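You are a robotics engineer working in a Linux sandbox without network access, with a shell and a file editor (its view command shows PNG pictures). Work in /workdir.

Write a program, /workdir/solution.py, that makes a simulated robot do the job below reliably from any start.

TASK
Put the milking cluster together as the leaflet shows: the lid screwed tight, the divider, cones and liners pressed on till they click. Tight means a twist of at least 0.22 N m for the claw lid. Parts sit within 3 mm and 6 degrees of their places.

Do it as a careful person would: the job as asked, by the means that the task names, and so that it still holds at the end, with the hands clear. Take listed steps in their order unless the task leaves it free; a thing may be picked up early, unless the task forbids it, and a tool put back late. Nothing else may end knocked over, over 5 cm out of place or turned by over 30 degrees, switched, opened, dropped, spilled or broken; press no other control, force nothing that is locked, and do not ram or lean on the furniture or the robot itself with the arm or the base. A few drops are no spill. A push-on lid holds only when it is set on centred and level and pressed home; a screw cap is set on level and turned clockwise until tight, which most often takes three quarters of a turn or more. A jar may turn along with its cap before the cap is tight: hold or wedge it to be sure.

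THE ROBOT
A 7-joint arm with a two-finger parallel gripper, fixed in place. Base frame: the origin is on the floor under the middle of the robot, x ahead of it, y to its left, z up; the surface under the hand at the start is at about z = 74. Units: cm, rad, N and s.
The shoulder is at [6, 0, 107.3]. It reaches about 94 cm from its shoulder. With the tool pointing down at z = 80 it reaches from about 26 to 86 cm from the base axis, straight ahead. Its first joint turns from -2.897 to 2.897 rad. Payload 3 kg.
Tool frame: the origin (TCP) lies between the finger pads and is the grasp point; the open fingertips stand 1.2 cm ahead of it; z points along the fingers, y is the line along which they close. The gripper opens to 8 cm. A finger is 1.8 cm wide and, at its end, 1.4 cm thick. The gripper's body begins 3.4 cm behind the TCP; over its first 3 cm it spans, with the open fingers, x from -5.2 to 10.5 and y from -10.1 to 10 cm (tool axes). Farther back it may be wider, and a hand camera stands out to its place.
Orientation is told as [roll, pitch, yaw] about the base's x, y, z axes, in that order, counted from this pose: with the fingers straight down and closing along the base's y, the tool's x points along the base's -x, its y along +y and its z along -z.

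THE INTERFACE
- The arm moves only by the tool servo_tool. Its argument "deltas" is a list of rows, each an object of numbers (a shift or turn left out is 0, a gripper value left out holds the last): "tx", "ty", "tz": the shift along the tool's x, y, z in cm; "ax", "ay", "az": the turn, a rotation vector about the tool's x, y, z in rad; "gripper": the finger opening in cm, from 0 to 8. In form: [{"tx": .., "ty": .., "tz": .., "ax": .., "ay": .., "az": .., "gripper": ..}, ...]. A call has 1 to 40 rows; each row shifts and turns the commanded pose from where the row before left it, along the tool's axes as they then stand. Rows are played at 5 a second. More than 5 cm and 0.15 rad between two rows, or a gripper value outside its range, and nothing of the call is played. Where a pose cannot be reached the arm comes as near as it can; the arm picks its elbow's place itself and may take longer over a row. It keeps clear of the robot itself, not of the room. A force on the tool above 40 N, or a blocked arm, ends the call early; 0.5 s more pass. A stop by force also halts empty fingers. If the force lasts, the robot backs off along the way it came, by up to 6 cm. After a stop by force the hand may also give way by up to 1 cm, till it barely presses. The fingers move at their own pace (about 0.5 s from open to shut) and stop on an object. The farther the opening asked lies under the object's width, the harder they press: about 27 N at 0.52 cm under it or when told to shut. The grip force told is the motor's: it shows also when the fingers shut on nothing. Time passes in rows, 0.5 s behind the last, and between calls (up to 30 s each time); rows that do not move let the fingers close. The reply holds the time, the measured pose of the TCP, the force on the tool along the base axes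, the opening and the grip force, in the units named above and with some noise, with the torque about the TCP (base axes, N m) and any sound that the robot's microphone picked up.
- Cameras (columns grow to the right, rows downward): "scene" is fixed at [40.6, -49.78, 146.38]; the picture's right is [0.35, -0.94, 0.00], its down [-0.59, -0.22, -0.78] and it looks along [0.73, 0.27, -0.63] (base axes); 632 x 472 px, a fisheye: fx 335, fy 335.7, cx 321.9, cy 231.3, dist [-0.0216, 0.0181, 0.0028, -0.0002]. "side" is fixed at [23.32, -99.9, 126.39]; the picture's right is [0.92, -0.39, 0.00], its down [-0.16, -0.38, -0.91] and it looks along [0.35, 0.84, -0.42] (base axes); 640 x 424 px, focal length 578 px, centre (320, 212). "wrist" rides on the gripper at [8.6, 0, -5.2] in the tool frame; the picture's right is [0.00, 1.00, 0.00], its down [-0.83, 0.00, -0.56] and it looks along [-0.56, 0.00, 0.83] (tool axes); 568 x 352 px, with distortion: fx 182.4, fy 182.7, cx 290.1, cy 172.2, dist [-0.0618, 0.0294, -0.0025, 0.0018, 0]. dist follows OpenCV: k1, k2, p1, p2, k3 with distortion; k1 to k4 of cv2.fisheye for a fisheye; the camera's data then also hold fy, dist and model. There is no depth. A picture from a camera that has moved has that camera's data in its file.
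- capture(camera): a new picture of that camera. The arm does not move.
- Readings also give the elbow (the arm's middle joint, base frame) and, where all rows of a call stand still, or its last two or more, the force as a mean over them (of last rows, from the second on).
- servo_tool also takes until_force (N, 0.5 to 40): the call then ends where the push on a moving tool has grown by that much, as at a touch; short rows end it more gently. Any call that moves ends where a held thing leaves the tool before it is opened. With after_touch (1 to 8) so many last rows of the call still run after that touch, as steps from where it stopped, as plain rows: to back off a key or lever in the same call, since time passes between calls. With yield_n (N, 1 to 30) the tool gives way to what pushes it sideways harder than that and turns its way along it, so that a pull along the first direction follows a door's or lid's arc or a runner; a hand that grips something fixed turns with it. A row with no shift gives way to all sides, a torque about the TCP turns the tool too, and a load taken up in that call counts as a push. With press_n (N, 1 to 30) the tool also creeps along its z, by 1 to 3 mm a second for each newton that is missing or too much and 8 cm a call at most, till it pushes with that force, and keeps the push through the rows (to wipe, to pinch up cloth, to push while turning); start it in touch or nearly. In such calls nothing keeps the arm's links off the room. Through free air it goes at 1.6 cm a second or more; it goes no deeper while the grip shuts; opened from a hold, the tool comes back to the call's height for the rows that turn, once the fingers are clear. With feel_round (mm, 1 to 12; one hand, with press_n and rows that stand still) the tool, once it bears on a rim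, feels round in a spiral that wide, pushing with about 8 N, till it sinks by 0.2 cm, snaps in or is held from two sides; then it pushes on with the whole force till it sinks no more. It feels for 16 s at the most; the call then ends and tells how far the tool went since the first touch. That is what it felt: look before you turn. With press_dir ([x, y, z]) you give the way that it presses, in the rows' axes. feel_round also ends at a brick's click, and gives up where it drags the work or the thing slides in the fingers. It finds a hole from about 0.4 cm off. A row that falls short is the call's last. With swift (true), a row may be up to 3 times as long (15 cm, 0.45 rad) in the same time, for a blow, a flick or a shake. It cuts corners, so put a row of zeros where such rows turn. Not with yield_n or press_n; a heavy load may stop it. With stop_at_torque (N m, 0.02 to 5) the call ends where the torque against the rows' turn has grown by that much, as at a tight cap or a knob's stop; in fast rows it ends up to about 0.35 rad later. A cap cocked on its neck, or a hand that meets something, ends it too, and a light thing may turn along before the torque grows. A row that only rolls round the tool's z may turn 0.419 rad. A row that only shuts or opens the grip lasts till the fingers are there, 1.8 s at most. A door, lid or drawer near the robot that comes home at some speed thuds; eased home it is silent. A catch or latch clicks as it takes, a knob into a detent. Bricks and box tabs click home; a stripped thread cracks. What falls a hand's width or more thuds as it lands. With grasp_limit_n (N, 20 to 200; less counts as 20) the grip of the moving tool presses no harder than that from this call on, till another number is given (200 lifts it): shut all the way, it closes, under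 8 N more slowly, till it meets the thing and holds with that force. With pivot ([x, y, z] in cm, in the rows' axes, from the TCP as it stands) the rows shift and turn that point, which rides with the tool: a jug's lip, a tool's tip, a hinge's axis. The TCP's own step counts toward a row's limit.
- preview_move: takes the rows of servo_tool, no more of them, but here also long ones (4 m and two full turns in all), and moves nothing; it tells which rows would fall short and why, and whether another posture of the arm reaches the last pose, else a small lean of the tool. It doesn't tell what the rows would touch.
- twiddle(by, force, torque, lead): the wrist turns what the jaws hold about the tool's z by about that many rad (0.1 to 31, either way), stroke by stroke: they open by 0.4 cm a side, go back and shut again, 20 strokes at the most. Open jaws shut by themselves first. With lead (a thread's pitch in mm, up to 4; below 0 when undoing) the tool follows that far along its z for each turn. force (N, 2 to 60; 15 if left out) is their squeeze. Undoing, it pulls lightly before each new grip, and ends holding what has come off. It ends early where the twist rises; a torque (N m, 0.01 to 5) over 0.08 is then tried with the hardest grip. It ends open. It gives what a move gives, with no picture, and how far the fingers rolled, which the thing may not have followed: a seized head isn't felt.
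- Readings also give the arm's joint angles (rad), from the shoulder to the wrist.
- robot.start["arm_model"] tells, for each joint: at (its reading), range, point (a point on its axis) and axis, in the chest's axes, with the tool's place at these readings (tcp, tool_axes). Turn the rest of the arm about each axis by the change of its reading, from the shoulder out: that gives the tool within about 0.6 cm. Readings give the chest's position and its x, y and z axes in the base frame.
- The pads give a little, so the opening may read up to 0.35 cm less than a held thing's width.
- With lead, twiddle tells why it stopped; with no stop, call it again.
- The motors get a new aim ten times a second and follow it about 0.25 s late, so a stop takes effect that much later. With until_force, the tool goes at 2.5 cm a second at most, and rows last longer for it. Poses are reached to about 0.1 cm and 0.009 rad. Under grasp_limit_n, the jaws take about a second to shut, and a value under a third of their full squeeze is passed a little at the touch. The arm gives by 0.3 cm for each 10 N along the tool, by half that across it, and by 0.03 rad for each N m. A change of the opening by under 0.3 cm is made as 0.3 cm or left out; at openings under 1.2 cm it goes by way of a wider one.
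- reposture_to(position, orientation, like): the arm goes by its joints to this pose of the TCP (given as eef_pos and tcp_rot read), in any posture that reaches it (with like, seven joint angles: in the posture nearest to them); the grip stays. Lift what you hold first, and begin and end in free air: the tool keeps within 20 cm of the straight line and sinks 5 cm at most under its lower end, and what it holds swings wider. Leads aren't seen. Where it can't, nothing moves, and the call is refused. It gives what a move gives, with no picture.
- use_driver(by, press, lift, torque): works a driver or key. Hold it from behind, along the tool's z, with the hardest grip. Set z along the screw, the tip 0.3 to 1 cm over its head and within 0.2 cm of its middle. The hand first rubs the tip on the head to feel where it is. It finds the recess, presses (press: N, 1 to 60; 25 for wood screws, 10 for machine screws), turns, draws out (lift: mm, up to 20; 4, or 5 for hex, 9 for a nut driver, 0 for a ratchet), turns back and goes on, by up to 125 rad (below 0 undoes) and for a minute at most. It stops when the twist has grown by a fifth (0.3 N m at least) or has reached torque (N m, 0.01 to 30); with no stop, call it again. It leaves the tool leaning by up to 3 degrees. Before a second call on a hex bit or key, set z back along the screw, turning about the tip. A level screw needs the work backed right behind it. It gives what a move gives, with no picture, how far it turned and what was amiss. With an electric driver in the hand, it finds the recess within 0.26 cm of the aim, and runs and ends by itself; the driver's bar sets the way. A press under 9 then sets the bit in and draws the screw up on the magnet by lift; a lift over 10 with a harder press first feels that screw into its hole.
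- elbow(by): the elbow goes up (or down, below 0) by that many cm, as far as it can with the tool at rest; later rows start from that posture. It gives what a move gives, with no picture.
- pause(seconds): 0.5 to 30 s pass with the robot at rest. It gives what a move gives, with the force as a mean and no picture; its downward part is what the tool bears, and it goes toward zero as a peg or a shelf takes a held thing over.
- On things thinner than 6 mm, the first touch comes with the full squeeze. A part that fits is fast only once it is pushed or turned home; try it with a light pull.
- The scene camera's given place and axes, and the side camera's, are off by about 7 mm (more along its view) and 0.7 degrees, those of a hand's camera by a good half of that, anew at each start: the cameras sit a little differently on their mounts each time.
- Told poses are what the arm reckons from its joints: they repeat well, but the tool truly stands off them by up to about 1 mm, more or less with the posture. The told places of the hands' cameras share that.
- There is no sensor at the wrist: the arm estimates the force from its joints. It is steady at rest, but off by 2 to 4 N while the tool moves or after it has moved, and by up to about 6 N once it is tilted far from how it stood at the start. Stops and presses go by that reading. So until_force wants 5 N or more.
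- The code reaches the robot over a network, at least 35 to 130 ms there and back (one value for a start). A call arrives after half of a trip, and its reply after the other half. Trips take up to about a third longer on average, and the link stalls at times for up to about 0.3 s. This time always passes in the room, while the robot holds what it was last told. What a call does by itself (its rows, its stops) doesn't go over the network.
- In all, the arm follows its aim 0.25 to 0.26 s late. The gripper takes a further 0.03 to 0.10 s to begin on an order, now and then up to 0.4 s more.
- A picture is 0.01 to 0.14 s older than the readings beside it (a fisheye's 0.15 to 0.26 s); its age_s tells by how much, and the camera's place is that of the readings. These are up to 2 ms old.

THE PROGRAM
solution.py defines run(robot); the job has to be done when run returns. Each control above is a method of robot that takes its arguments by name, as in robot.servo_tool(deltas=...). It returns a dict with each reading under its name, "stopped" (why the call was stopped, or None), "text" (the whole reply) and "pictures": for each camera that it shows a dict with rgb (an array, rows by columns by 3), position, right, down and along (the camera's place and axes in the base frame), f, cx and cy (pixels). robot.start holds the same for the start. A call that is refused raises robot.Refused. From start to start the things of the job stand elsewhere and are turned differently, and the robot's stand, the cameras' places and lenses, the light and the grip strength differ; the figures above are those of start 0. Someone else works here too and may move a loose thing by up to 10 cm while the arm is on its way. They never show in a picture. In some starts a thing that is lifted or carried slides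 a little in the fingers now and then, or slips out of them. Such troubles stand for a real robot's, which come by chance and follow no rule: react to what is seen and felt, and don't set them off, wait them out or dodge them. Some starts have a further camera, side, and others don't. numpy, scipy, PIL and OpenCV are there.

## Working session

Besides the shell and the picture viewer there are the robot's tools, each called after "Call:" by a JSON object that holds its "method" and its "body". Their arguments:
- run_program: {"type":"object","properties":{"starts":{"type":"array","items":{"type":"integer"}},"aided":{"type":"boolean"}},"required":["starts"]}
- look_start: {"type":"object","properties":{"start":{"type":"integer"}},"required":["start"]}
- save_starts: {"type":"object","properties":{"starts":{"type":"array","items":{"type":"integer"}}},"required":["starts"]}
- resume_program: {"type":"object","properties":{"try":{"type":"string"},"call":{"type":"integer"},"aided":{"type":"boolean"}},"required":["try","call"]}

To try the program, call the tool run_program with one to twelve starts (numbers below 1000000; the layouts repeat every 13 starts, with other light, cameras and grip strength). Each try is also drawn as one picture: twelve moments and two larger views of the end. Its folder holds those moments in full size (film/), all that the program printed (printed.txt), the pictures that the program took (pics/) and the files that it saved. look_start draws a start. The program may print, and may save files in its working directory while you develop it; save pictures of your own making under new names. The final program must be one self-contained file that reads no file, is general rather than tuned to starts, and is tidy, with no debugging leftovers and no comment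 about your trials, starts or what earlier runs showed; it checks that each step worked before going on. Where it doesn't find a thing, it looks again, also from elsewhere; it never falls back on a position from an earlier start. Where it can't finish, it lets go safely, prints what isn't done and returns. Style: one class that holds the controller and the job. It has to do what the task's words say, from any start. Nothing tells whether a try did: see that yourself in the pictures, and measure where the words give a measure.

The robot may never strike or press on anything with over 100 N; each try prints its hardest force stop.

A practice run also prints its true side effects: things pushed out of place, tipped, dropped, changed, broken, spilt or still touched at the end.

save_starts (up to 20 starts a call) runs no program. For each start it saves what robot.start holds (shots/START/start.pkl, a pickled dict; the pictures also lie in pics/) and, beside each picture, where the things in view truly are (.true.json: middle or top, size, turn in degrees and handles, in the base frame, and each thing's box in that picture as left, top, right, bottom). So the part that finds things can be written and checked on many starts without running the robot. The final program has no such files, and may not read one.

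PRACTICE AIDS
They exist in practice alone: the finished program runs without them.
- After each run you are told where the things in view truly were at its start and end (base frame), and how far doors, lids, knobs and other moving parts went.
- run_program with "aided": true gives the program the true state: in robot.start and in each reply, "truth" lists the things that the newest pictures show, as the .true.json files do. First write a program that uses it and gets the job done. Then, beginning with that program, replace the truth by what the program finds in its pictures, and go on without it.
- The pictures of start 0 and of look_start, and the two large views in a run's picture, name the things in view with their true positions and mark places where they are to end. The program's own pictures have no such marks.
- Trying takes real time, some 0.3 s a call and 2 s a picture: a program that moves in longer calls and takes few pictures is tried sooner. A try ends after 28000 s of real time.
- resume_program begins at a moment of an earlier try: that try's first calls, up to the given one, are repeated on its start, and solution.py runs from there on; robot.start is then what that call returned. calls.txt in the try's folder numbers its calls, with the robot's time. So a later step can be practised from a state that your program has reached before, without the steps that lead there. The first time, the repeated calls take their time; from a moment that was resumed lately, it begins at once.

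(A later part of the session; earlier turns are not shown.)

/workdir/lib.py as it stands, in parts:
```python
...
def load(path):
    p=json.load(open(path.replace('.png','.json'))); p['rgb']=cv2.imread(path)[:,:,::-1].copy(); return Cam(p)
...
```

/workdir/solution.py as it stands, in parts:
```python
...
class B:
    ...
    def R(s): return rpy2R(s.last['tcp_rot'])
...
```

```bash
cd /workdir; mkdir -p src; cat > src/kin.py <<'EOF'
import numpy as np
import cv2
from types import SimpleNamespace as Record
from scipy import ndimage
from scipy.spatial.transform import Rotation

UP = np.array([0.0, 0.0, 1.0])
TOOL_DOWN = np.diag([-1.0, 1.0, -1.0])


def turn(vector):
    return Rotation.from_rotvec(vector).as_matrix()


def pose(position, rotation=np.eye(3)):
    out = np.eye(4)
    out[:3, :3], out[:3, 3] = rotation, position
    return out


def apply(frame, points):
    return np.asarray(points, float) @ frame[:3, :3].T + frame[:3, 3]


def inverse(frame):
    return pose(-frame[:3, :3].T @ frame[:3, 3], frame[:3, :3].T)


def unit(vector):
    return vector / (np.linalg.norm(vector, axis=-1, keepdims=True) + 1e-12)


def forward(arm, joints):
    """Link frames (n, 8, 4, 4) for rows of joint angles; the last frame is the tool's."""
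    joints = np.atleast_2d(joints)
    frames = np.empty((len(joints), 8, 4, 4))
    chain = np.eye(4)
    for i in range(7):
        angle = (joints[:, i] - arm.at[i])[:, None, None]
        cross = np.cross(np.eye(3), arm.axes[i])
        step = np.tile(np.eye(4), (len(joints), 1, 1))
        step[:, :3, :3] += np.sin(angle) * cross + (1 - np.cos(angle)) * cross @ cross
        step[:, :3, 3] = arm.points[i] - step[:, :3, :3] @ arm.points[i]
        frames[:, i] = chain = chain @ step
    frames[:, 7] = chain @ arm.tool
    return frames


def solve_joints(arm, goals, seeds, rounds=30):
    """Damped least squares towards tool poses, with the elbow kept up; gives joints and who arrived."""
    joints = np.array(np.broadcast_to(seeds, (len(goals), 7)), float)
    ease = np.array([1, 1, 0.25, 1, 1, 1, 1.0])
    for _ in range(rounds):
        frames = forward(arm, joints)
        tool = frames[:, 7]
        spin = Rotation.from_matrix(goals[:, :3, :3] @ tool[:, :3, :3].transpose(0, 2, 1)).as_rotvec()
        error = np.hstack([(goals[:, :3, 3] - tool[:, :3, 3]) / 30, spin])
        if np.abs(error).max() < 1e-4:
            break
        axes = np.einsum('nkij,kj->nki', frames[:, :7, :3, :3], arm.axes)
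        points = np.einsum('nkij,kj->nki', frames[:, :7, :3, :3], arm.points) + frames[:, :7, :3, 3]
        jacobian = np.concatenate([np.cross(axes, tool[:, None, :3, 3] - points) / 30, axes], 2)
        jacobian = (jacobian * ease[:, None]).transpose(0, 2, 1)
        gram = jacobian @ jacobian.transpose(0, 2, 1) + 1e-3 * np.eye(6)
        step = ease * np.einsum('nik,ni->nk', jacobian, np.linalg.solve(gram, error[..., None])[..., 0])
        step *= np.minimum(1, 0.5 / (np.abs(step).max(1, keepdims=True) + 1e-9))
        joints = np.clip(joints + step, arm.low, arm.high)
    return joints, np.abs(error).max(1) < 2e-3


def make_arm(start):
    model, chest = start['arm_model'], np.array(start['chest position'])
    limits = np.array(model['range'])
    low, high = limits[:, 0] + 0.1, limits[:, 1] - 0.1
    low[3] = 0.6
    tool = Rotation.from_matrix(np.array(model['tool_axes']).T).as_matrix()
    return Record(at=np.array(model['at']), axes=unit(np.array(model['axis'])), low=low, high=high,
                  points=np.array(model['point']) + chest, tool=pose(np.array(model['tcp']) + chest, tool))


def natural_seeds(arm, goals):
    """Elbow-up first guesses for tool poses."""
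    shoulder = arm.points[0]
    bearing = np.arctan2(goals[:, 1, 3] - shoulder[1], goals[:, 0, 3] - shoulder[0])
    yaw = np.arctan2(goals[:, 1, 1], goals[:, 0, 1]) - np.pi / 2
    middle = (arm.low[6] + arm.high[6]) / 2
    roll = (bearing - yaw - middle + np.pi) % (2 * np.pi) - np.pi + middle
    seeds = np.tile([0, 0.6, 0, 1.8, 0, 0.8, 0], (len(goals), 1))
    seeds[:, 0], seeds[:, 6] = bearing, roll
    return seeds
EOF
cat > src/explore.py <<'EOF'

import pickle, time
def R2rpy(R): return Rotation.from_matrix(R@TOOL_DOWN.T).as_euler('xyz')
def rpy2R(r): return Rotation.from_euler('xyz',r).as_matrix()@TOOL_DOWN
CAM_T=np.array([8.6,0,-5.2])
def downR(yaw,tilt=0): return turn(UP*yaw)@turn([0,-tilt,0])@TOOL_DOWN
class B:
    def __init__(s,robot):
        s.r=robot; s.last=robot.start; s.truth={}; s.arm=make_arm(robot.start) if 'arm_model' in robot.start else None
        s.truth=robot.start.get('truth'); s.shots=[]
    @property
    def T(s): return pose(s.last['eef_pos'],rpy2R(s.last['tcp_rot']))
    @property
    def p(s): return self_p(s)
    def call(s,name,**k):
        o=getattr(s.r,name)(**k)
        if 'eef_pos' in o: s.last=o
        if o.get('truth'): s.truth=o['truth']
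        return o
    def brief(s,tag=''):
        o=s.last; print(tag,'t',o['time_s'],'p',o['eef_pos'],'r',o['tcp_rot'],'F',o['wrist_force'],'M',o['moment'],'g',o['opening'],o['finger_force'],'stop',o['stopped'],{k:v for k,v in o.items() if k not in ('stopped','text','time_s','eef_pos','tcp_rot','wrist_force','moment','opening','finger_force','joint angles','elbow',"joints allow a turn about the tool's z of",'chest position','chest axes','truth','pictures')})
    def jump(s,T):
        q,ok=solve_joints(s.arm,T[None],natural_seeds(s.arm,T[None]),60)
        if not ok[0]: print('no ik',T[:3,3]); return None
        try: o=s.call('reposture_to',position=T[:3,3].tolist(),orientation=R2rpy(T[:3,:3]).tolist(),like=q[0].tolist())
        except s.r.Refused as e: print('refused',e); return None
        print('jump',o['time_s'],T[:3,3].round(2),np.round(o['eef_pos']-T[:3,3],2),q[0].round(2),np.round(o['joint angles']-q[0],2))
        return o
    def move(s,T,g=None,step=3.,rstep=.14,tail=0,**k):
        A=s.T; Ra=A[:3,:3]; d=T[:3,3]-A[:3,3]
        rv=Rotation.from_matrix(Ra.T@T[:3,:3]).as_rotvec(); n=int(max(1,np.ceil(np.linalg.norm(d)/step),np.ceil(np.linalg.norm(rv)/rstep)))
        rows=[]
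        for i in range(n):
            t=(Ra@turn(rv*i/n)).T@d/n
            rows.append({k:float(v) for k,v in dict(tx=t[0],ty=t[1],tz=t[2],ax=rv[0]/n,ay=rv[1]/n,az=rv[2]/n).items()})
        rows+=[{'tz':0.}]*tail
        if g is not None: rows[0]['gripper']=float(g)
        while rows:
            o=s.call('servo_tool',deltas=rows[:40],**k); rows=rows[40:]
            if o['stopped']: break
        return o
    def grip(s,g,**k): return s.call('servo_tool',deltas=[{'gripper':float(g)},{'tz':0.}],**k)
    def snap(s,cam='wrist'):
        o=s.call('capture',camera=cam); return o['pictures'][cam]
    def find(s,name): return [t for t in s.truth if name in t['name']]
def self_p(s): return np.array(s.last['eef_pos'],float)
EOF
cat src/kin.py src/explore.py > solution.py; cat >> solution.py <<'EOF'
def run(robot):
    b=B(robot)
    first=1 if b.p[1]>0 else -1
    for r,bs in ((50,(50,25,0,-25,-50)),(70,(-42,-21,0,21,42))):
        for a in bs:
            a=np.radians(a*first)
            b.jump(pose([6+r*np.cos(a),r*np.sin(a),103],downR(a))); b.snap()
    for x,y,yaw in ((66,6,90),(66,0,180),(66,-6,-90),(64,0,0)):
        b.jump(pose([x,y,96],downR(np.radians(yaw)))); b.snap()
    b.brief()
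EOF
python3 -c "
exec(open('solution.py').read())
s=pickle.load(open('shots/0/start.pkl','rb')); arm=make_arm(s)
print(forward(arm,[0.042, 1.176, 0.112, 0.562, -0.161, 0.942, 0.126])[0,7].round(2))
print(forward(arm,[-2.854, -1.293, 1.569, 1.861, 1.812, 1.398, -1.58])[0,7].round(2))
G=np.array([pose([6+r*np.cos(a),r*np.sin(a),103],downR(a+y)) for r in (50,70,75,78) for a in (0,.8) for y in (0,3.14)])
t=time.time();q,ok=solve_joints(arm,G,natural_seeds(arm,G)); print(time.time()-t,q.round(2),ok)
for z in (75,80,90,96,103):
  for tilt in (0,10,20,30,40,50,60):
    rs=np.arange(20,110,.5);G=np.array([pose([6+r,0,z],downR(0,np.radians(tilt))) for r in rs]); q,ok=solve_joints(arm,G,natural_seeds(arm,G)); print(z,tilt,rs[ok].min(),rs[ok].max(),end=' | ')
  print()
"
```

```text
[[-0.89  0.    0.45 94.46]
 [ 0.    1.    0.    6.56]
 [-0.45  0.   -0.89 99.17]
 [ 0.    0.    0.    1.  ]]
[[-8.700e-01  7.000e-02  4.800e-01  5.497e+01]
 [ 2.000e-02  9.900e-01 -1.000e-01 -4.852e+01]
 [-4.800e-01 -8.000e-02 -8.700e-01  9.782e+01]
 [ 0.000e+00  0.000e+00  0.000e+00  1.000e+00]]
0.003750324249267578 [[-0.   -0.09 -0.    2.29  0.    0.94 -0.  ]
 [-0.   -0.09  0.    2.29  0.    0.94 -3.14]
 [ 0.8  -0.09 -0.    2.29  0.    0.94 -0.  ]
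 [ 0.8  -0.09  0.    2.29  0.    0.94 -3.14]
 [-0.    0.51 -0.    1.46  0.    1.18 -0.  ]
 [-0.    0.51  0.    1.46  0.    1.18 -3.14]
 [ 0.8   0.51 -0.    1.46  0.    1.18 -0.  ]
 [ 0.8   0.51  0.    1.46  0.    1.18 -3.14]
 [-0.    0.72 -0.    1.12  0.    1.31 -0.  ]
 [-0.    0.72  0.    1.11  0.    1.31 -3.14]
 [ 0.8   0.72 -0.    1.12  0.    1.31 -0.  ]
 [ 0.8   0.72  0.    1.12  0.    1.31 -3.14]
 [-0.    0.92 -0.    0.77  0.    1.46 -0.  ]
 [-0.    0.92  0.    0.77  0.    1.46 -3.14]
 [ 0.8   0.92 -0.    0.77  0.    1.45 -0.  ]
 [ 0.8   0.92  0.    0.77  0.    1.45 -3.14]] [ True  True  True  True  True  True  True  True  True  True  True  True
  True  True  True  True]
75 0 30.5 79.5 | 75 10 33.0 82.5 | 75 20 41.5 85.0 | 75 30 54.5 87.0 | 75 40 66.5 88.0 | 75 50 76.0 88.0 | 75 60 83.0 87.0 | 
80 0 32.5 80.0 | 80 10 35.5 83.5 | 80 20 37.5 86.0 | 80 30 50.0 88.0 | 80 40 63.5 89.5 | 80 50 74.5 90.0 | 80 60 82.5 89.5 | 
90 0 33.5 80.0 | 90 10 37.0 84.0 | 90 20 40.0 87.0 | 90 30 42.5 89.5 | 90 40 52.5 91.0 | 90 50 68.5 92.0 | 90 60 80.0 92.5 | 
96 0 31.5 79.5 | 96 10 36.0 83.5 | 96 20 39.5 86.5 | 96 30 42.5 89.5 | 96 40 44.5 91.5 | 96 50 61.5 93.0 | 96 60 76.5 93.5 | 
103 0 27.0 78.5 | 103 10 32.0 82.5 | 103 20 37.0 86.0 | 103 30 41.0 89.0 | 103 40 44.0 91.5 | 103 50 46.0 93.0 | 103 60 69.5 94.0 | 
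```

Call:
{"method": "run_program", "body": {"starts": [0,1,2,3,4,5,6,7,8,9,10,11], "aided": true}}

```text
start 0: the program ran to its end; ended at 35 s after 28 calls; force stops 0; side effects: none; picture: runs/004_start0/film.png
truly, at the start (base frame, cm): valve ball middle [47.2, 1.0, 75.0], turned -31.0 degrees; claw seal middle [77.7, 34.6, 75.8], turned -91.0 degrees; teat cup shell middle [64.7, -39.8, 79.9], turned 9.0 degrees; teat cup shell middle [64.4, -27.6, 79.9], turned 6.0 degrees; teat cup shell middle [60.6, -56.7, 79.9], turned 172.0 degrees; teat cup shell middle [88.1, -41.3, 79.9], turned 78.0 degrees; claw lid middle [59.2, 8.3, 76.0], turned 28.0 degrees; air divider middle [65.9, -20.2, 75.1], turned 21.0 degrees; amber sight cone middle [59.8, 20.1, 76.1], turned -70.0 degrees; teat cup liner middle [88.4, -33.3, 76.2], turned 29.0 degrees; amber sight cone middle [78.3, 7.8, 76.1], turned -77.0 degrees; teat cup liner middle [60.4, -5.6, 79.3], turned 79.0 degrees; amber sight cone middle [87.5, 24.0, 76.1], turned -6.0 degrees; teat cup liner middle [51.8, -23.9, 76.1], turned 109.0 degrees; amber sight cone middle [63.7, 33.6, 76.1], turned -38.0 degrees; teat cup liner middle [51.4, -40.3, 76.1], turned -81.0 degrees
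truly, at the end (base frame, cm): valve ball middle [47.2, 1.0, 75.0], turned -31.0 degrees; claw seal middle [77.7, 34.6, 75.8], turned -91.0 degrees; teat cup shell middle [64.7, -39.8, 79.9], turned 9.0 degrees; teat cup shell middle [64.4, -27.6, 79.9], turned 6.0 degrees; teat cup shell middle [60.6, -56.7, 79.9], turned 172.0 degrees; teat cup shell middle [88.1, -41.3, 79.9], turned 78.0 degrees; claw lid middle [59.2, 8.3, 76.0], turned 28.0 degrees; air divider middle [65.9, -20.2, 75.1], turned 21.0 degrees; amber sight cone middle [59.8, 20.1, 76.1], turned -70.0 degrees; teat cup liner middle [88.4, -33.3, 76.2], turned 29.0 degrees; amber sight cone middle [78.3, 7.8, 76.1], turned -77.0 degrees; teat cup liner middle [60.4, -5.6, 79.3], turned 79.0 degrees; amber sight cone middle [87.5, 24.0, 76.1], turned -6.0 degrees; teat cup liner middle [51.8, -23.9, 76.1], turned 109.0 degrees; amber sight cone middle [63.7, 33.6, 76.1], turned -38.0 degrees; teat cup liner middle [51.4, -40.3, 76.1], turned -81.0 degrees
jump 1.8 [ 38.14 -38.3  103.  ] [-0.01 -0.08 -0.01] [-0.87 -0.09 -0.    2.29  0.    0.94  0.  ] [ 0.04  0.   -0.04 -0.   -0.01  0.01  0.01]
jump 4.0 [ 51.32 -21.13 103.  ] [-0.05 -0.09  0.01] [-0.44 -0.09 -0.    2.29  0.    0.94 -0.  ] [-0.  0.  0. -0. -0.  0.  0.]
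jump 5.5 [ 56.   0. 103.] [-0.09 -0.03  0.01] [-0.   -0.09 -0.    2.29  0.    0.94 -0.  ] [-0.04 -0.    0.04  0.    0.   -0.   -0.01]
jump 7.0 [ 51.32  21.13 103.  ] [-0.18  0.04  0.01] [ 0.44 -0.09 -0.    2.29  0.    0.94 -0.  ] [-0.03 -0.    0.03  0.01  0.   -0.    0.  ]
jump 8.5 [ 38.14  38.3  103.  ] [-0.18 -0.05 -0.01] [ 0.87 -0.09 -0.    2.29  0.    0.94 -0.  ] [-0.07 -0.    0.07  0.    0.01  0.   -0.01]
jump 11.4 [ 58.02  46.84 103.  ] [0.01 0.01 0.  ] [ 0.73  0.51 -0.    1.46  0.    1.18 -0.  ] [-0.02  0.    0.02 -0.   -0.01 -0.    0.  ]
jump 13.6 [ 71.35  25.09 103.  ] [-0.01  0.1   0.02] [ 0.37  0.51 -0.    1.46  0.    1.18 -0.  ] [-0.01  0.    0.01 -0.   -0.01  0.    0.  ]
jump 15.8 [ 76.   0. 103.] [-0.05  0.1  -0.03] [-0.    0.51 -0.    1.46  0.    1.18 -0.  ] [ 0. -0. -0.  0. -0.  0.  0.]
jump 17.4 [ 71.35 -25.09 103.  ] [-0.03 -0.09  0.  ] [-0.37  0.51 -0.    1.46  0.    1.18 -0.  ] [ 0.01  0.   -0.01 -0.    0.    0.   -0.  ]
jump 18.8 [ 58.02 -46.84 103.  ] [-0.12 -0.01 -0.01] [-0.73  0.51 -0.    1.46  0.    1.18  0.  ] [-0.   -0.    0.01  0.   -0.    0.   -0.  ]
jump 21.7 [66.  6. 96.] [-0.02  0.03 -0.04] [ 0.1   0.29 -0.    1.99  0.    0.87 -1.47] [-0.03 -0.    0.03  0.   -0.01 -0.    0.01]
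jump 24.8 [66.  0. 96.] [0.02 0.03 0.03] [-0.    0.28 -0.    2.    0.    0.86 -3.14] [-0.03  0.    0.03 -0.   -0.01  0.    0.  ]
jump 31.8 [66. -6. 96.] [-0.01  0.04  0.02] [-0.1   0.29 -0.    1.99  0.    0.87  1.47] [ 0.02 -0.   -0.02  0.    0.   -0.   -0.  ]
jump 34.6 [64.  0. 96.] [0.03 0.05 0.03] [-0.    0.23 -0.    2.08  0.    0.84 -0.  ] [-0.02 -0.    0.02  0.   -0.01 -0.    0.  ]
 t 34.6 p [64.03, 0.05, 96.03] r [0.0, -0.003, 0.002] F [-1.1, -0.2, 0.0] M [0.08, -0.11, 0.01] g 7.99 0.0 stop None {}

start 1: the program ran to its end; ended at 36 s after 28 calls; force stops 0; side effects: none; picture: runs/004_start1/film.png
truly, at the start (base frame, cm): valve ball middle [59.7, 5.9, 75.0], turned -165.0 degrees; claw seal middle [78.0, 30.0, 75.8], turned -90.0 degrees; teat cup shell middle [78.3, -3.0, 79.9], turned 69.0 degrees; teat cup shell middle [46.6, -18.8, 79.9], turned -139.0 degrees; teat cup shell middle [67.5, -27.8, 79.9], turned -62.0 degrees; teat cup shell middle [57.6, -41.8, 79.9], turned 157.0 degrees; claw lid middle [92.0, 21.4, 76.0], turned -101.0 degrees; air divider middle [67.7, -14.0, 75.6], turned -45.0 degrees; amber sight cone middle [47.8, 22.2, 76.1], turned -16.0 degrees; teat cup liner middle [53.4, -3.9, 76.1], turned 93.0 degrees; amber sight cone middle [64.9, 20.9, 76.1], turned 88.0 degrees; teat cup liner middle [54.4, -17.3, 76.3], turned 75.0 degrees; amber sight cone middle [67.8, 12.5, 76.1], turned 119.0 degrees; teat cup liner middle [78.3, -14.3, 76.1], turned 114.0 degrees; amber sight cone middle [57.1, 22.7, 76.1], turned -120.0 degrees; teat cup liner middle [71.7, -55.4, 76.1], turned -165.0 degrees
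truly, at the end (base frame, cm): valve ball middle [59.7, 5.9, 75.0], turned -165.0 degrees; claw seal middle [78.0, 30.0, 75.8], turned -90.0 degrees; teat cup shell middle [78.3, -3.0, 79.9], turned 69.0 degrees; teat cup shell middle [46.6, -18.8, 79.9], turned -139.0 degrees; teat cup shell middle [67.5, -27.8, 79.9], turned -62.0 degrees; teat cup shell middle [57.6, -41.8, 79.9], turned 157.0 degrees; claw lid middle [92.0, 21.4, 76.0], turned -101.0 degrees; air divider middle [67.7, -14.0, 75.6], turned -45.0 degrees; amber sight cone middle [47.8, 22.2, 76.1], turned -16.0 degrees; teat cup liner middle [53.4, -3.9, 76.1], turned 93.0 degrees; amber sight cone middle [64.9, 20.9, 76.1], turned 88.0 degrees; teat cup liner middle [54.4, -17.3, 76.3], turned 75.0 degrees; amber sight cone middle [67.8, 12.5, 76.1], turned 119.0 degrees; teat cup liner middle [78.3, -14.3, 76.1], turned 114.0 degrees; amber sight cone middle [57.1, 22.7, 76.1], turned -120.0 degrees; teat cup liner middle [71.7, -55.4, 76.1], turned -165.0 degrees
jump 1.7 [ 38.14  38.3  103.  ] [-0.04  0.03 -0.01] [ 0.87 -0.09  0.    2.29  0.    0.94  0.  ] [-0.05  0.    0.04 -0.    0.    0.01 -0.  ]
jump 3.4 [ 51.32  21.13 103.  ] [0.04 0.02 0.03] [ 0.44 -0.09  0.    2.29  0.    0.94  0.  ] [ 0.01  0.   -0.01  0.   -0.   -0.    0.  ]
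jump 5.0 [ 56.   0. 103.] [ 0.04 -0.07 -0.03] [-0.   -0.09  0.    2.29  0.    0.94 -0.  ] [ 0.02  0.   -0.02 -0.    0.    0.   -0.  ]
jump 7.3 [ 51.32 -21.13 103.  ] [ 0.    0.14 -0.03] [-0.44 -0.09  0.    2.29  0.    0.94 -0.  ] [ 0.03  0.   -0.03 -0.   -0.    0.    0.  ]
jump 8.8 [ 38.14 -38.3  103.  ] [-0.03  0.   -0.03] [-0.87 -0.09  0.    2.29  0.    0.94 -0.  ] [ 0.05 -0.   -0.05  0.   -0.01  0.    0.01]
jump 11.7 [ 58.02 -46.84 103.  ] [ 0.02  0.01 -0.01] [-0.73  0.51  0.    1.46 -0.    1.17 -0.  ] [ 0.01 -0.   -0.01  0.   -0.   -0.01  0.  ]
jump 13.8 [ 71.35 -25.09 103.  ] [-0.05 -0.14  0.  ] [-0.37  0.51  0.    1.46 -0.    1.17 -0.  ] [-0.  0. -0. -0.  0.  0. -0.]
jump 15.2 [ 76.   0. 103.] [-0.08 -0.06  0.01] [ 0.    0.51  0.    1.46 -0.    1.17 -0.  ] [-0. -0.  0.  0. -0.  0. -0.]
jump 17.4 [ 71.35  25.09 103.  ] [ 0.04 -0.15 -0.02] [ 0.37  0.51  0.    1.46 -0.    1.17  0.  ] [-0.   -0.    0.    0.    0.   -0.01  0.  ]
jump 19.5 [ 58.02  46.84 103.  ] [0.12 0.01 0.04] [ 0.73  0.51  0.    1.46 -0.    1.17  0.  ] [-0.02  0.01  0.02 -0.01 -0.02  0.01  0.01]
jump 23.1 [66.  6. 96.] [ 0.    0.09 -0.01] [ 0.1   0.29  0.    1.99 -0.    0.87 -1.47] [ 0.01  0.   -0.01 -0.    0.01  0.    0.  ]
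jump 26.1 [66.  0. 96.] [0.02 0.06 0.03] [-0.    0.28  0.    2.    0.    0.86 -3.14] [-0.04  0.    0.04 -0.   -0.01  0.    0.01]
jump 33.1 [66. -6. 96.] [-0.02  0.02  0.03] [-0.1   0.29  0.    1.99 -0.    0.87  1.47] [ 0.02 -0.   -0.02  0.    0.01 -0.   -0.  ]
jump 35.9 [64.  0. 96.] [-0.04 -0.05  0.02] [-0.    0.23  0.    2.08 -0.    0.84 -0.  ] [-0.01 -0.    0.01  0.   -0.   -0.    0.  ]
 t 35.9 p [63.96, -0.05, 96.02] r [0.0, -0.002, -0.002] F [0.6, 0.4, 0.0] M [-0.02, 0.0, 0.08] g 8.01 0.0 stop None {}

start 2: the program ran to its end; ended at 36 s after 28 calls; force stops 0; side effects: none; picture: runs/004_start2/film.png
truly, at the start (base frame, cm): valve ball middle [73.8, 47.9, 75.0], turned -179.0 degrees; claw seal middle [78.0, 40.0, 75.8], turned -90.0 degrees; teat cup shell middle [78.4, 2.0, 79.9], turned 64.0 degrees; teat cup shell middle [61.5, -17.3, 79.9], turned 5.0 degrees; teat cup shell middle [44.3, -5.1, 79.9], turned -72.0 degrees; teat cup shell middle [63.4, -33.5, 79.9], turned -160.0 degrees; claw lid middle [77.4, 12.0, 76.3], turned -132.0 degrees; air divider middle [66.5, 7.4, 75.6], turned -24.0 degrees; amber sight cone middle [48.5, 17.3, 76.1], turned -80.0 degrees; teat cup liner middle [69.0, -19.3, 76.1], turned -84.0 degrees; amber sight cone middle [51.3, 29.0, 76.1], turned -102.0 degrees; teat cup liner middle [55.3, 0.9, 76.1], turned 62.0 degrees; amber sight cone middle [52.4, 7.6, 76.1], turned -57.0 degrees; teat cup liner middle [51.2, -32.3, 76.1], turned 147.0 degrees; amber sight cone middle [57.5, 33.9, 76.1], turned 177.0 degrees; teat cup liner middle [82.0, -35.1, 76.3], turned 138.0 degrees
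truly, at the end (base frame, cm): valve ball middle [73.8, 47.9, 75.0], turned -179.0 degrees; claw seal middle [78.0, 40.0, 75.8], turned -90.0 degrees; teat cup shell middle [78.4, 2.0, 79.9], turned 64.0 degrees; teat cup shell middle [61.5, -17.3, 79.9], turned 5.0 degrees; teat cup shell middle [44.3, -5.1, 79.9], turned -72.0 degrees; teat cup shell middle [63.4, -33.5, 79.9], turned -160.0 degrees; claw lid middle [77.4, 12.0, 76.3], turned -132.0 degrees; air divider middle [66.5, 7.4, 75.6], turned -24.0 degrees; amber sight cone middle [48.5, 17.3, 76.1], turned -80.0 degrees; teat cup liner middle [69.0, -19.3, 76.1], turned -84.0 degrees; amber sight cone middle [51.3, 29.0, 76.1], turned -102.0 degrees; teat cup liner middle [55.3, 0.9, 76.1], turned 62.0 degrees; amber sight cone middle [52.4, 7.6, 76.1], turned -57.0 degrees; teat cup liner middle [51.2, -32.3, 76.1], turned 147.0 degrees; amber sight cone middle [57.5, 33.9, 76.1], turned 177.0 degrees; teat cup liner middle [82.0, -35.1, 76.3], turned 138.0 degrees
jump 1.6 [ 38.14  38.3  103.  ] [-0.05 -0.01 -0.02] [ 0.87 -0.09  0.    2.29  0.    0.94  0.  ] [-0.16 -0.    0.16  0.    0.02 -0.01 -0.01]
jump 3.2 [ 51.32  21.13 103.  ] [ 0.04 -0.   -0.01] [ 0.44 -0.09  0.    2.29  0.    0.94  0.  ] [ 0.04  0.   -0.04 -0.   -0.   -0.   -0.  ]
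jump 5.5 [ 56.   0. 103.] [ 0.    0.09 -0.02] [ 0.   -0.09  0.    2.29  0.    0.94  0.  ] [ 0.03  0.   -0.03 -0.   -0.    0.    0.  ]
jump 7.2 [ 51.32 -21.13 103.  ] [-0.02  0.02  0.04] [-0.44 -0.09  0.    2.29  0.    0.94  0.  ] [ 0.04 -0.   -0.04  0.   -0.   -0.01  0.  ]
jump 8.8 [ 38.14 -38.3  103.  ] [-0.02  0.05 -0.04] [-0.87 -0.09  0.    2.29  0.    0.94  0.  ] [ 0.06 -0.   -0.06  0.   -0.01  0.    0.  ]
jump 11.8 [ 58.02 -46.84 103.  ] [ 0.03 -0.02  0.  ] [-0.73  0.51 -0.    1.46  0.    1.17  0.  ] [ 0.01  0.   -0.01 -0.01  0.    0.01 -0.  ]
jump 13.4 [ 71.35 -25.09 103.  ] [0.02 0.09 0.03] [-0.37  0.51 -0.    1.46  0.    1.17  0.  ] [ 0.01 -0.   -0.01 -0.   -0.    0.    0.01]
jump 15.7 [ 76.   0. 103.] [ 0.02 -0.07 -0.01] [ 0.    0.51 -0.    1.46  0.    1.17  0.  ] [-0.  0.  0.  0. -0.  0.  0.]
jump 17.4 [ 71.35  25.09 103.  ] [ 0.03 -0.05 -0.02] [ 0.37  0.51 -0.    1.46  0.    1.17  0.  ] [-0.01  0.    0.01 -0.   -0.    0.    0.  ]
jump 19.1 [ 58.02  46.84 103.  ] [-0.02 -0.02 -0.06] [ 0.73  0.51 -0.    1.46  0.    1.18  0.  ] [-0.02 -0.    0.02  0.   -0.01 -0.    0.  ]
jump 22.8 [66.  6. 96.] [0.05 0.03 0.04] [ 0.1   0.29  0.    1.99  0.    0.87 -1.47] [ 0.01 -0.   -0.01 -0.    0.    0.    0.  ]
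jump 26.0 [66.  0. 96.] [0.05 0.08 0.04] [ 0.    0.28  0.    2.    0.    0.86 -3.14] [-0.03 -0.    0.03 -0.   -0.01 -0.    0.  ]
jump 33.1 [66. -6. 96.] [0.05 0.04 0.02] [-0.1   0.29  0.    1.99  0.    0.87  1.47] [ 0.01 -0.   -0.01 -0.   -0.    0.    0.01]
jump 36.0 [64.  0. 96.] [-0.02  0.09 -0.03] [0.   0.23 0.   2.08 0.   0.84 0.  ] [-0.03 -0.    0.04  0.01 -0.01 -0.01  0.01]
 t 36.0 p [63.98, 0.09, 95.97] r [0.0, -0.004, 0.002] F [1.2, -0.2, -0.6] M [-0.02, 0.0, 0.15] g 7.99 0.0 stop None {}

start 3: the program ran to its end; ended at 37 s after 28 calls; force stops 0; side effects: none; picture: runs/004_start3/film.png
truly, at the start (base frame, cm): valve ball middle [53.3, 46.2, 75.0], turned -71.0 degrees; claw seal middle [77.7, 39.3, 75.8], turned -92.0 degrees; teat cup shell middle [75.5, -49.7, 79.9], turned 105.0 degrees; teat cup shell middle [54.3, -11.0, 79.9], turned 165.0 degrees; teat cup shell middle [54.3, -26.1, 79.9], turned 85.0 degrees; teat cup shell middle [62.6, -44.2, 79.9], turned -3.0 degrees; claw lid middle [79.1, 20.1, 76.8], turned 15.0 degrees; air divider middle [81.4, 4.2, 75.1], turned 51.0 degrees; amber sight cone middle [60.5, 25.0, 76.1], turned -52.0 degrees; teat cup liner middle [64.7, 23.7, 76.1], turned 153.0 degrees; amber sight cone middle [54.9, 53.5, 76.1], turned 117.0 degrees; teat cup liner middle [79.4, -8.7, 76.1], turned -153.0 degrees; amber sight cone middle [80.4, 11.4, 76.1], turned 79.0 degrees; teat cup liner middle [70.2, -24.6, 76.3], turned -19.0 degrees; amber sight cone middle [67.3, 34.5, 76.1], turned -91.0 degrees; teat cup liner middle [66.8, -34.9, 76.1], turned -169.0 degrees
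truly, at the end (base frame, cm): valve ball middle [53.3, 46.2, 75.0], turned -71.0 degrees; claw seal middle [77.7, 39.3, 75.8], turned -92.0 degrees; teat cup shell middle [75.5, -49.7, 79.9], turned 105.0 degrees; teat cup shell middle [54.3, -11.0, 79.9], turned 165.0 degrees; teat cup shell middle [54.3, -26.1, 79.9], turned 85.0 degrees; teat cup shell middle [62.6, -44.2, 79.9], turned -3.0 degrees; claw lid middle [79.1, 20.1, 76.8], turned 15.0 degrees; air divider middle [81.4, 4.2, 75.1], turned 51.0 degrees; amber sight cone middle [60.5, 25.0, 76.1], turned -52.0 degrees; teat cup liner middle [64.7, 23.7, 76.1], turned 153.0 degrees; amber sight cone middle [54.9, 53.5, 76.1], turned 117.0 degrees; teat cup liner middle [79.4, -8.7, 76.1], turned -153.0 degrees; amber sight cone middle [80.4, 11.4, 76.1], turned 79.0 degrees; teat cup liner middle [70.2, -24.6, 76.3], turned -19.0 degrees; amber sight cone middle [67.3, 34.5, 76.1], turned -91.0 degrees; teat cup liner middle [66.8, -34.9, 76.1], turned -169.0 degrees
jump 2.5 [ 38.14 -38.3  103.  ] [ 0.02  0.01 -0.03] [-0.87 -0.09 -0.    2.29 -0.    0.94 -0.  ] [ 0.06  0.   -0.06 -0.   -0.    0.    0.  ]
jump 4.8 [ 51.32 -21.13 103.  ] [-0.05 -0.15 -0.04] [-0.44 -0.09 -0.    2.29 -0.    0.94 -0.  ] [ 0.  0. -0.  0. -0. -0. -0.]
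jump 6.3 [ 56.   0. 103.] [-0.04  0.02 -0.02] [-0.   -0.09 -0.    2.29 -0.    0.94 -0.  ] [-0.03  0.    0.03  0.   -0.    0.    0.  ]
jump 7.8 [ 51.32  21.13 103.  ] [-0.05 -0.04  0.  ] [ 0.44 -0.09 -0.    2.29 -0.    0.94 -0.  ] [-0.01 -0.    0.01  0.01  0.   -0.01 -0.01]
jump 10.0 [ 38.14  38.3  103.  ] [ 0.06 -0.1   0.  ] [ 0.87 -0.09 -0.    2.29 -0.    0.94  0.  ] [-0.05  0.    0.05 -0.    0.    0.   -0.  ]
jump 12.9 [ 58.02  46.84 103.  ] [-0.01 -0.05  0.  ] [ 0.73  0.51 -0.    1.46 -0.    1.17  0.  ] [-0. -0.  0.  0.  0. -0. -0.]
jump 14.3 [ 71.35  25.09 103.  ] [ 0.06 -0.08  0.07] [ 0.37  0.51 -0.    1.46 -0.    1.17 -0.  ] [-0.01  0.    0.01 -0.    0.    0.   -0.  ]
jump 16.5 [ 76.   0. 103.] [ 0.02  0.14 -0.01] [-0.    0.51 -0.    1.46 -0.    1.18 -0.  ] [ 0.01  0.   -0.01 -0.    0.01  0.   -0.  ]
jump 18.0 [ 71.35 -25.09 103.  ] [-0.02 -0.02 -0.03] [-0.37  0.51 -0.    1.46 -0.    1.18 -0.  ] [ 0.01 -0.   -0.01  0.    0.01 -0.   -0.  ]
jump 20.2 [ 58.02 -46.84 103.  ] [0.06 0.09 0.  ] [-0.73  0.51 -0.    1.46 -0.    1.18 -0.  ] [-0.    0.    0.01 -0.   -0.01  0.    0.01]
jump 23.8 [66.  6. 96.] [ 0.01  0.02 -0.02] [ 0.1   0.29 -0.    1.99 -0.    0.87 -1.47] [-0.02  0.    0.02 -0.   -0.01  0.    0.01]
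jump 26.8 [66.  0. 96.] [0.01 0.04 0.02] [-0.    0.28 -0.    2.   -0.    0.86 -3.14] [-0.03 -0.    0.04  0.   -0.01 -0.    0.01]
jump 33.8 [66. -6. 96.] [ 0.03 -0.02  0.02] [-0.1   0.29 -0.    1.99 -0.    0.87  1.47] [ 0.04  0.   -0.04 -0.    0.02 -0.   -0.01]
jump 36.6 [64.  0. 96.] [ 0.   -0.03  0.  ] [-0.    0.23 -0.    2.08 -0.    0.84 -0.  ] [-0. -0.  0.  0.  0. -0. -0.]
 t 36.6 p [64.0, -0.03, 96.0] r [0.0, -0.003, 0.002] F [-0.2, 0.3, 0.5] M [0.05, 0.1, 0.14] g 8.0 0.1 stop None {}

start 4: the program ran to its end; ended at 37 s after 28 calls; force stops 0; side effects: none; picture: runs/004_start4/film.png
truly, at the start (base frame, cm): valve ball middle [49.0, 22.6, 75.0], turned 124.0 degrees; claw seal middle [78.7, 40.1, 75.8], turned -90.0 degrees; teat cup shell middle [50.6, 4.7, 79.9], turned 50.0 degrees; teat cup shell middle [62.5, -20.6, 79.9], turned 103.0 degrees; teat cup shell middle [57.7, -29.4, 79.9], turned 125.0 degrees; teat cup shell middle [66.9, -39.8, 79.9], turned 75.0 degrees; claw lid middle [74.4, 24.3, 76.8], turned 6.0 degrees; air divider middle [65.4, 26.0, 75.1], turned -43.0 degrees; amber sight cone middle [62.2, 46.9, 76.1], turned -161.0 degrees; teat cup liner middle [78.2, 4.1, 76.1], turned -49.0 degrees; amber sight cone middle [64.8, 34.3, 76.1], turned -106.0 degrees; teat cup liner middle [70.0, -20.1, 76.1], turned 134.0 degrees; amber sight cone middle [57.7, 21.9, 76.1], turned -111.0 degrees; teat cup liner middle [67.3, -13.1, 76.1], turned 148.0 degrees; amber sight cone middle [63.6, 53.4, 76.1], turned -9.0 degrees; teat cup liner middle [85.1, -36.2, 76.3], turned 151.0 degrees
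truly, at the end (base frame, cm): valve ball middle [49.0, 22.6, 75.0], turned 124.0 degrees; claw seal middle [78.7, 40.1, 75.8], turned -90.0 degrees; teat cup shell middle [50.6, 4.7, 79.9], turned 50.0 degrees; teat cup shell middle [62.5, -20.6, 79.9], turned 103.0 degrees; teat cup shell middle [57.7, -29.4, 79.9], turned 125.0 degrees; teat cup shell middle [66.9, -39.8, 79.9], turned 75.0 degrees; claw lid middle [74.4, 24.3, 76.8], turned 6.0 degrees; air divider middle [65.4, 26.0, 75.1], turned -43.0 degrees; amber sight cone middle [62.2, 46.9, 76.1], turned -161.0 degrees; teat cup liner middle [78.2, 4.1, 76.1], turned -49.0 degrees; amber sight cone middle [64.8, 34.3, 76.1], turned -106.0 degrees; teat cup liner middle [70.0, -20.1, 76.1], turned 134.0 degrees; amber sight cone middle [57.7, 21.9, 76.1], turned -111.0 degrees; teat cup liner middle [67.3, -13.1, 76.1], turned 148.0 degrees; amber sight cone middle [63.6, 53.4, 76.1], turned -9.0 degrees; teat cup liner middle [85.1, -36.2, 76.3], turned 151.0 degrees
jump 1.8 [ 38.14  38.3  103.  ] [ 0.04  0.08 -0.04] [ 0.87 -0.09 -0.    2.29  0.    0.94  0.  ] [-0.03  0.    0.04 -0.    0.    0.   -0.  ]
jump 4.2 [ 51.32  21.13 103.  ] [-0.04  0.07 -0.01] [ 0.44 -0.09 -0.    2.29  0.    0.94  0.  ] [-0.   -0.    0.01  0.   -0.   -0.01 -0.  ]
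jump 6.5 [ 56.   0. 103.] [ 0.    0.07 -0.02] [ 0.   -0.09 -0.    2.29  0.    0.94  0.  ] [ 0.05 -0.   -0.04  0.   -0.01  0.    0.01]
jump 8.1 [ 51.32 -21.13 103.  ] [ 0.03 -0.04  0.01] [-0.44 -0.09 -0.    2.29  0.    0.94  0.  ] [ 0.04  0.   -0.04 -0.   -0.    0.   -0.  ]
jump 9.7 [ 38.14 -38.3  103.  ] [-0.06  0.03  0.02] [-0.87 -0.09 -0.    2.29  0.    0.94  0.  ] [ 0.09 -0.   -0.09  0.   -0.01  0.    0.01]
jump 12.8 [ 58.02 -46.84 103.  ] [-0.01  0.01  0.02] [-0.73  0.51 -0.    1.46 -0.    1.17  0.  ] [-0.01  0.    0.01 -0.   -0.    0.01  0.  ]
jump 15.1 [ 71.35 -25.09 103.  ] [-0.04 -0.1   0.06] [-0.37  0.51 -0.    1.46 -0.    1.17  0.  ] [ 0.    0.   -0.   -0.    0.    0.01 -0.  ]
jump 16.6 [ 76.   0. 103.] [ 0.   -0.02  0.01] [ 0.    0.51 -0.    1.46 -0.    1.17  0.  ] [-0. -0.  0.  0. -0. -0.  0.]
jump 18.2 [ 71.35  25.09 103.  ] [-0.05 -0.02 -0.02] [ 0.37  0.51 -0.    1.46 -0.    1.18  0.  ] [-0.01 -0.    0.01  0.01 -0.   -0.    0.  ]
jump 19.8 [ 58.02  46.84 103.  ] [-0.09 -0.04 -0.03] [ 0.73  0.51 -0.    1.46 -0.    1.18  0.  ] [-0.02 -0.    0.03  0.   -0.02  0.    0.01]
jump 23.4 [66.  6. 96.] [0.04 0.01 0.07] [ 0.1   0.29 -0.    1.99 -0.    0.87 -1.47] [ 0.01  0.   -0.   -0.    0.   -0.    0.  ]
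jump 26.6 [66.  0. 96.] [ 0.02  0.04 -0.02] [ 0.    0.28 -0.    2.   -0.    0.86 -3.14] [-0.04  0.    0.05 -0.   -0.01  0.    0.01]
jump 33.7 [66. -6. 96.] [-0.05  0.03 -0.01] [-0.1   0.29 -0.    1.99 -0.    0.87  1.47] [ 0.01 -0.   -0.01  0.    0.   -0.   -0.  ]
jump 36.6 [64.  0. 96.] [-0.02  0.   -0.04] [ 0.    0.23 -0.    2.08 -0.    0.84  0.  ] [-0.03 -0.    0.03  0.   -0.01 -0.    0.01]
 t 36.6 p [63.98, 0.0, 95.96] r [-0.002, -0.002, -0.002] F [0.3, -1.0, -1.0] M [0.26, 0.01, 0.06] g 8.0 0.1 stop None {}

start 5: the program ran to its end; ended at 37 s after 28 calls; force stops 0; side effects: none; picture: runs/004_start5/film.png
truly, at the start (base frame, cm): valve ball middle [78.3, 3.6, 75.0], turned -169.0 degrees; claw seal middle [76.8, 31.2, 75.8], turned -85.0 degrees; teat cup shell middle [67.1, -27.2, 79.9], turned 171.0 degrees; teat cup shell middle [43.4, -25.5, 79.9], turned -160.0 degrees; teat cup shell middle [52.3, -11.3, 79.9], turned -124.0 degrees; teat cup shell middle [57.2, -53.3, 79.9], turned -75.0 degrees; claw lid middle [79.9, 11.9, 76.8], turned -116.0 degrees; air divider middle [67.3, 42.1, 75.1], turned 166.0 degrees; amber sight cone middle [53.7, 21.3, 76.1], turned -120.0 degrees; teat cup liner middle [79.3, -11.2, 76.2], turned -42.0 degrees; amber sight cone middle [42.3, -5.7, 76.1], turned 25.0 degrees; teat cup liner middle [83.9, -45.7, 76.1], turned -64.0 degrees; amber sight cone middle [62.7, 10.4, 76.1], turned 32.0 degrees; teat cup liner middle [66.3, -41.9, 76.1], turned -125.0 degrees; amber sight cone middle [67.5, 26.8, 76.1], turned -108.0 degrees; teat cup liner middle [53.2, -42.8, 76.1], turned -126.0 degrees
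truly, at the end (base frame, cm): valve ball middle [78.3, 3.6, 75.0], turned -169.0 degrees; claw seal middle [76.8, 31.2, 75.8], turned -85.0 degrees; teat cup shell middle [67.1, -27.2, 79.9], turned 171.0 degrees; teat cup shell middle [43.4, -25.5, 79.9], turned -160.0 degrees; teat cup shell middle [52.3, -11.3, 79.9], turned -124.0 degrees; teat cup shell middle [57.2, -53.3, 79.9], turned -75.0 degrees; claw lid middle [79.9, 11.9, 76.8], turned -116.0 degrees; air divider middle [67.3, 42.1, 75.1], turned 166.0 degrees; amber sight cone middle [53.7, 21.3, 76.1], turned -120.0 degrees; teat cup liner middle [79.3, -11.2, 76.2], turned -42.0 degrees; amber sight cone middle [42.3, -5.7, 76.1], turned 25.0 degrees; teat cup liner middle [83.9, -45.7, 76.1], turned -64.0 degrees; amber sight cone middle [62.7, 10.4, 76.1], turned 32.0 degrees; teat cup liner middle [66.3, -41.9, 76.1], turned -125.0 degrees; amber sight cone middle [67.5, 26.8, 76.1], turned -108.0 degrees; teat cup liner middle [53.2, -42.8, 76.1], turned -126.0 degrees
jump 2.4 [ 38.14 -38.3  103.  ] [-0.02 -0.04 -0.07] [-0.87 -0.09  0.    2.29 -0.    0.94  0.  ] [ 0.05  0.   -0.05  0.   -0.01 -0.    0.01]
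jump 4.1 [ 51.32 -21.13 103.  ] [ 0.03  0.04 -0.03] [-0.44 -0.09  0.    2.29 -0.    0.94  0.  ] [-0.  0.  0.  0.  0. -0. -0.]
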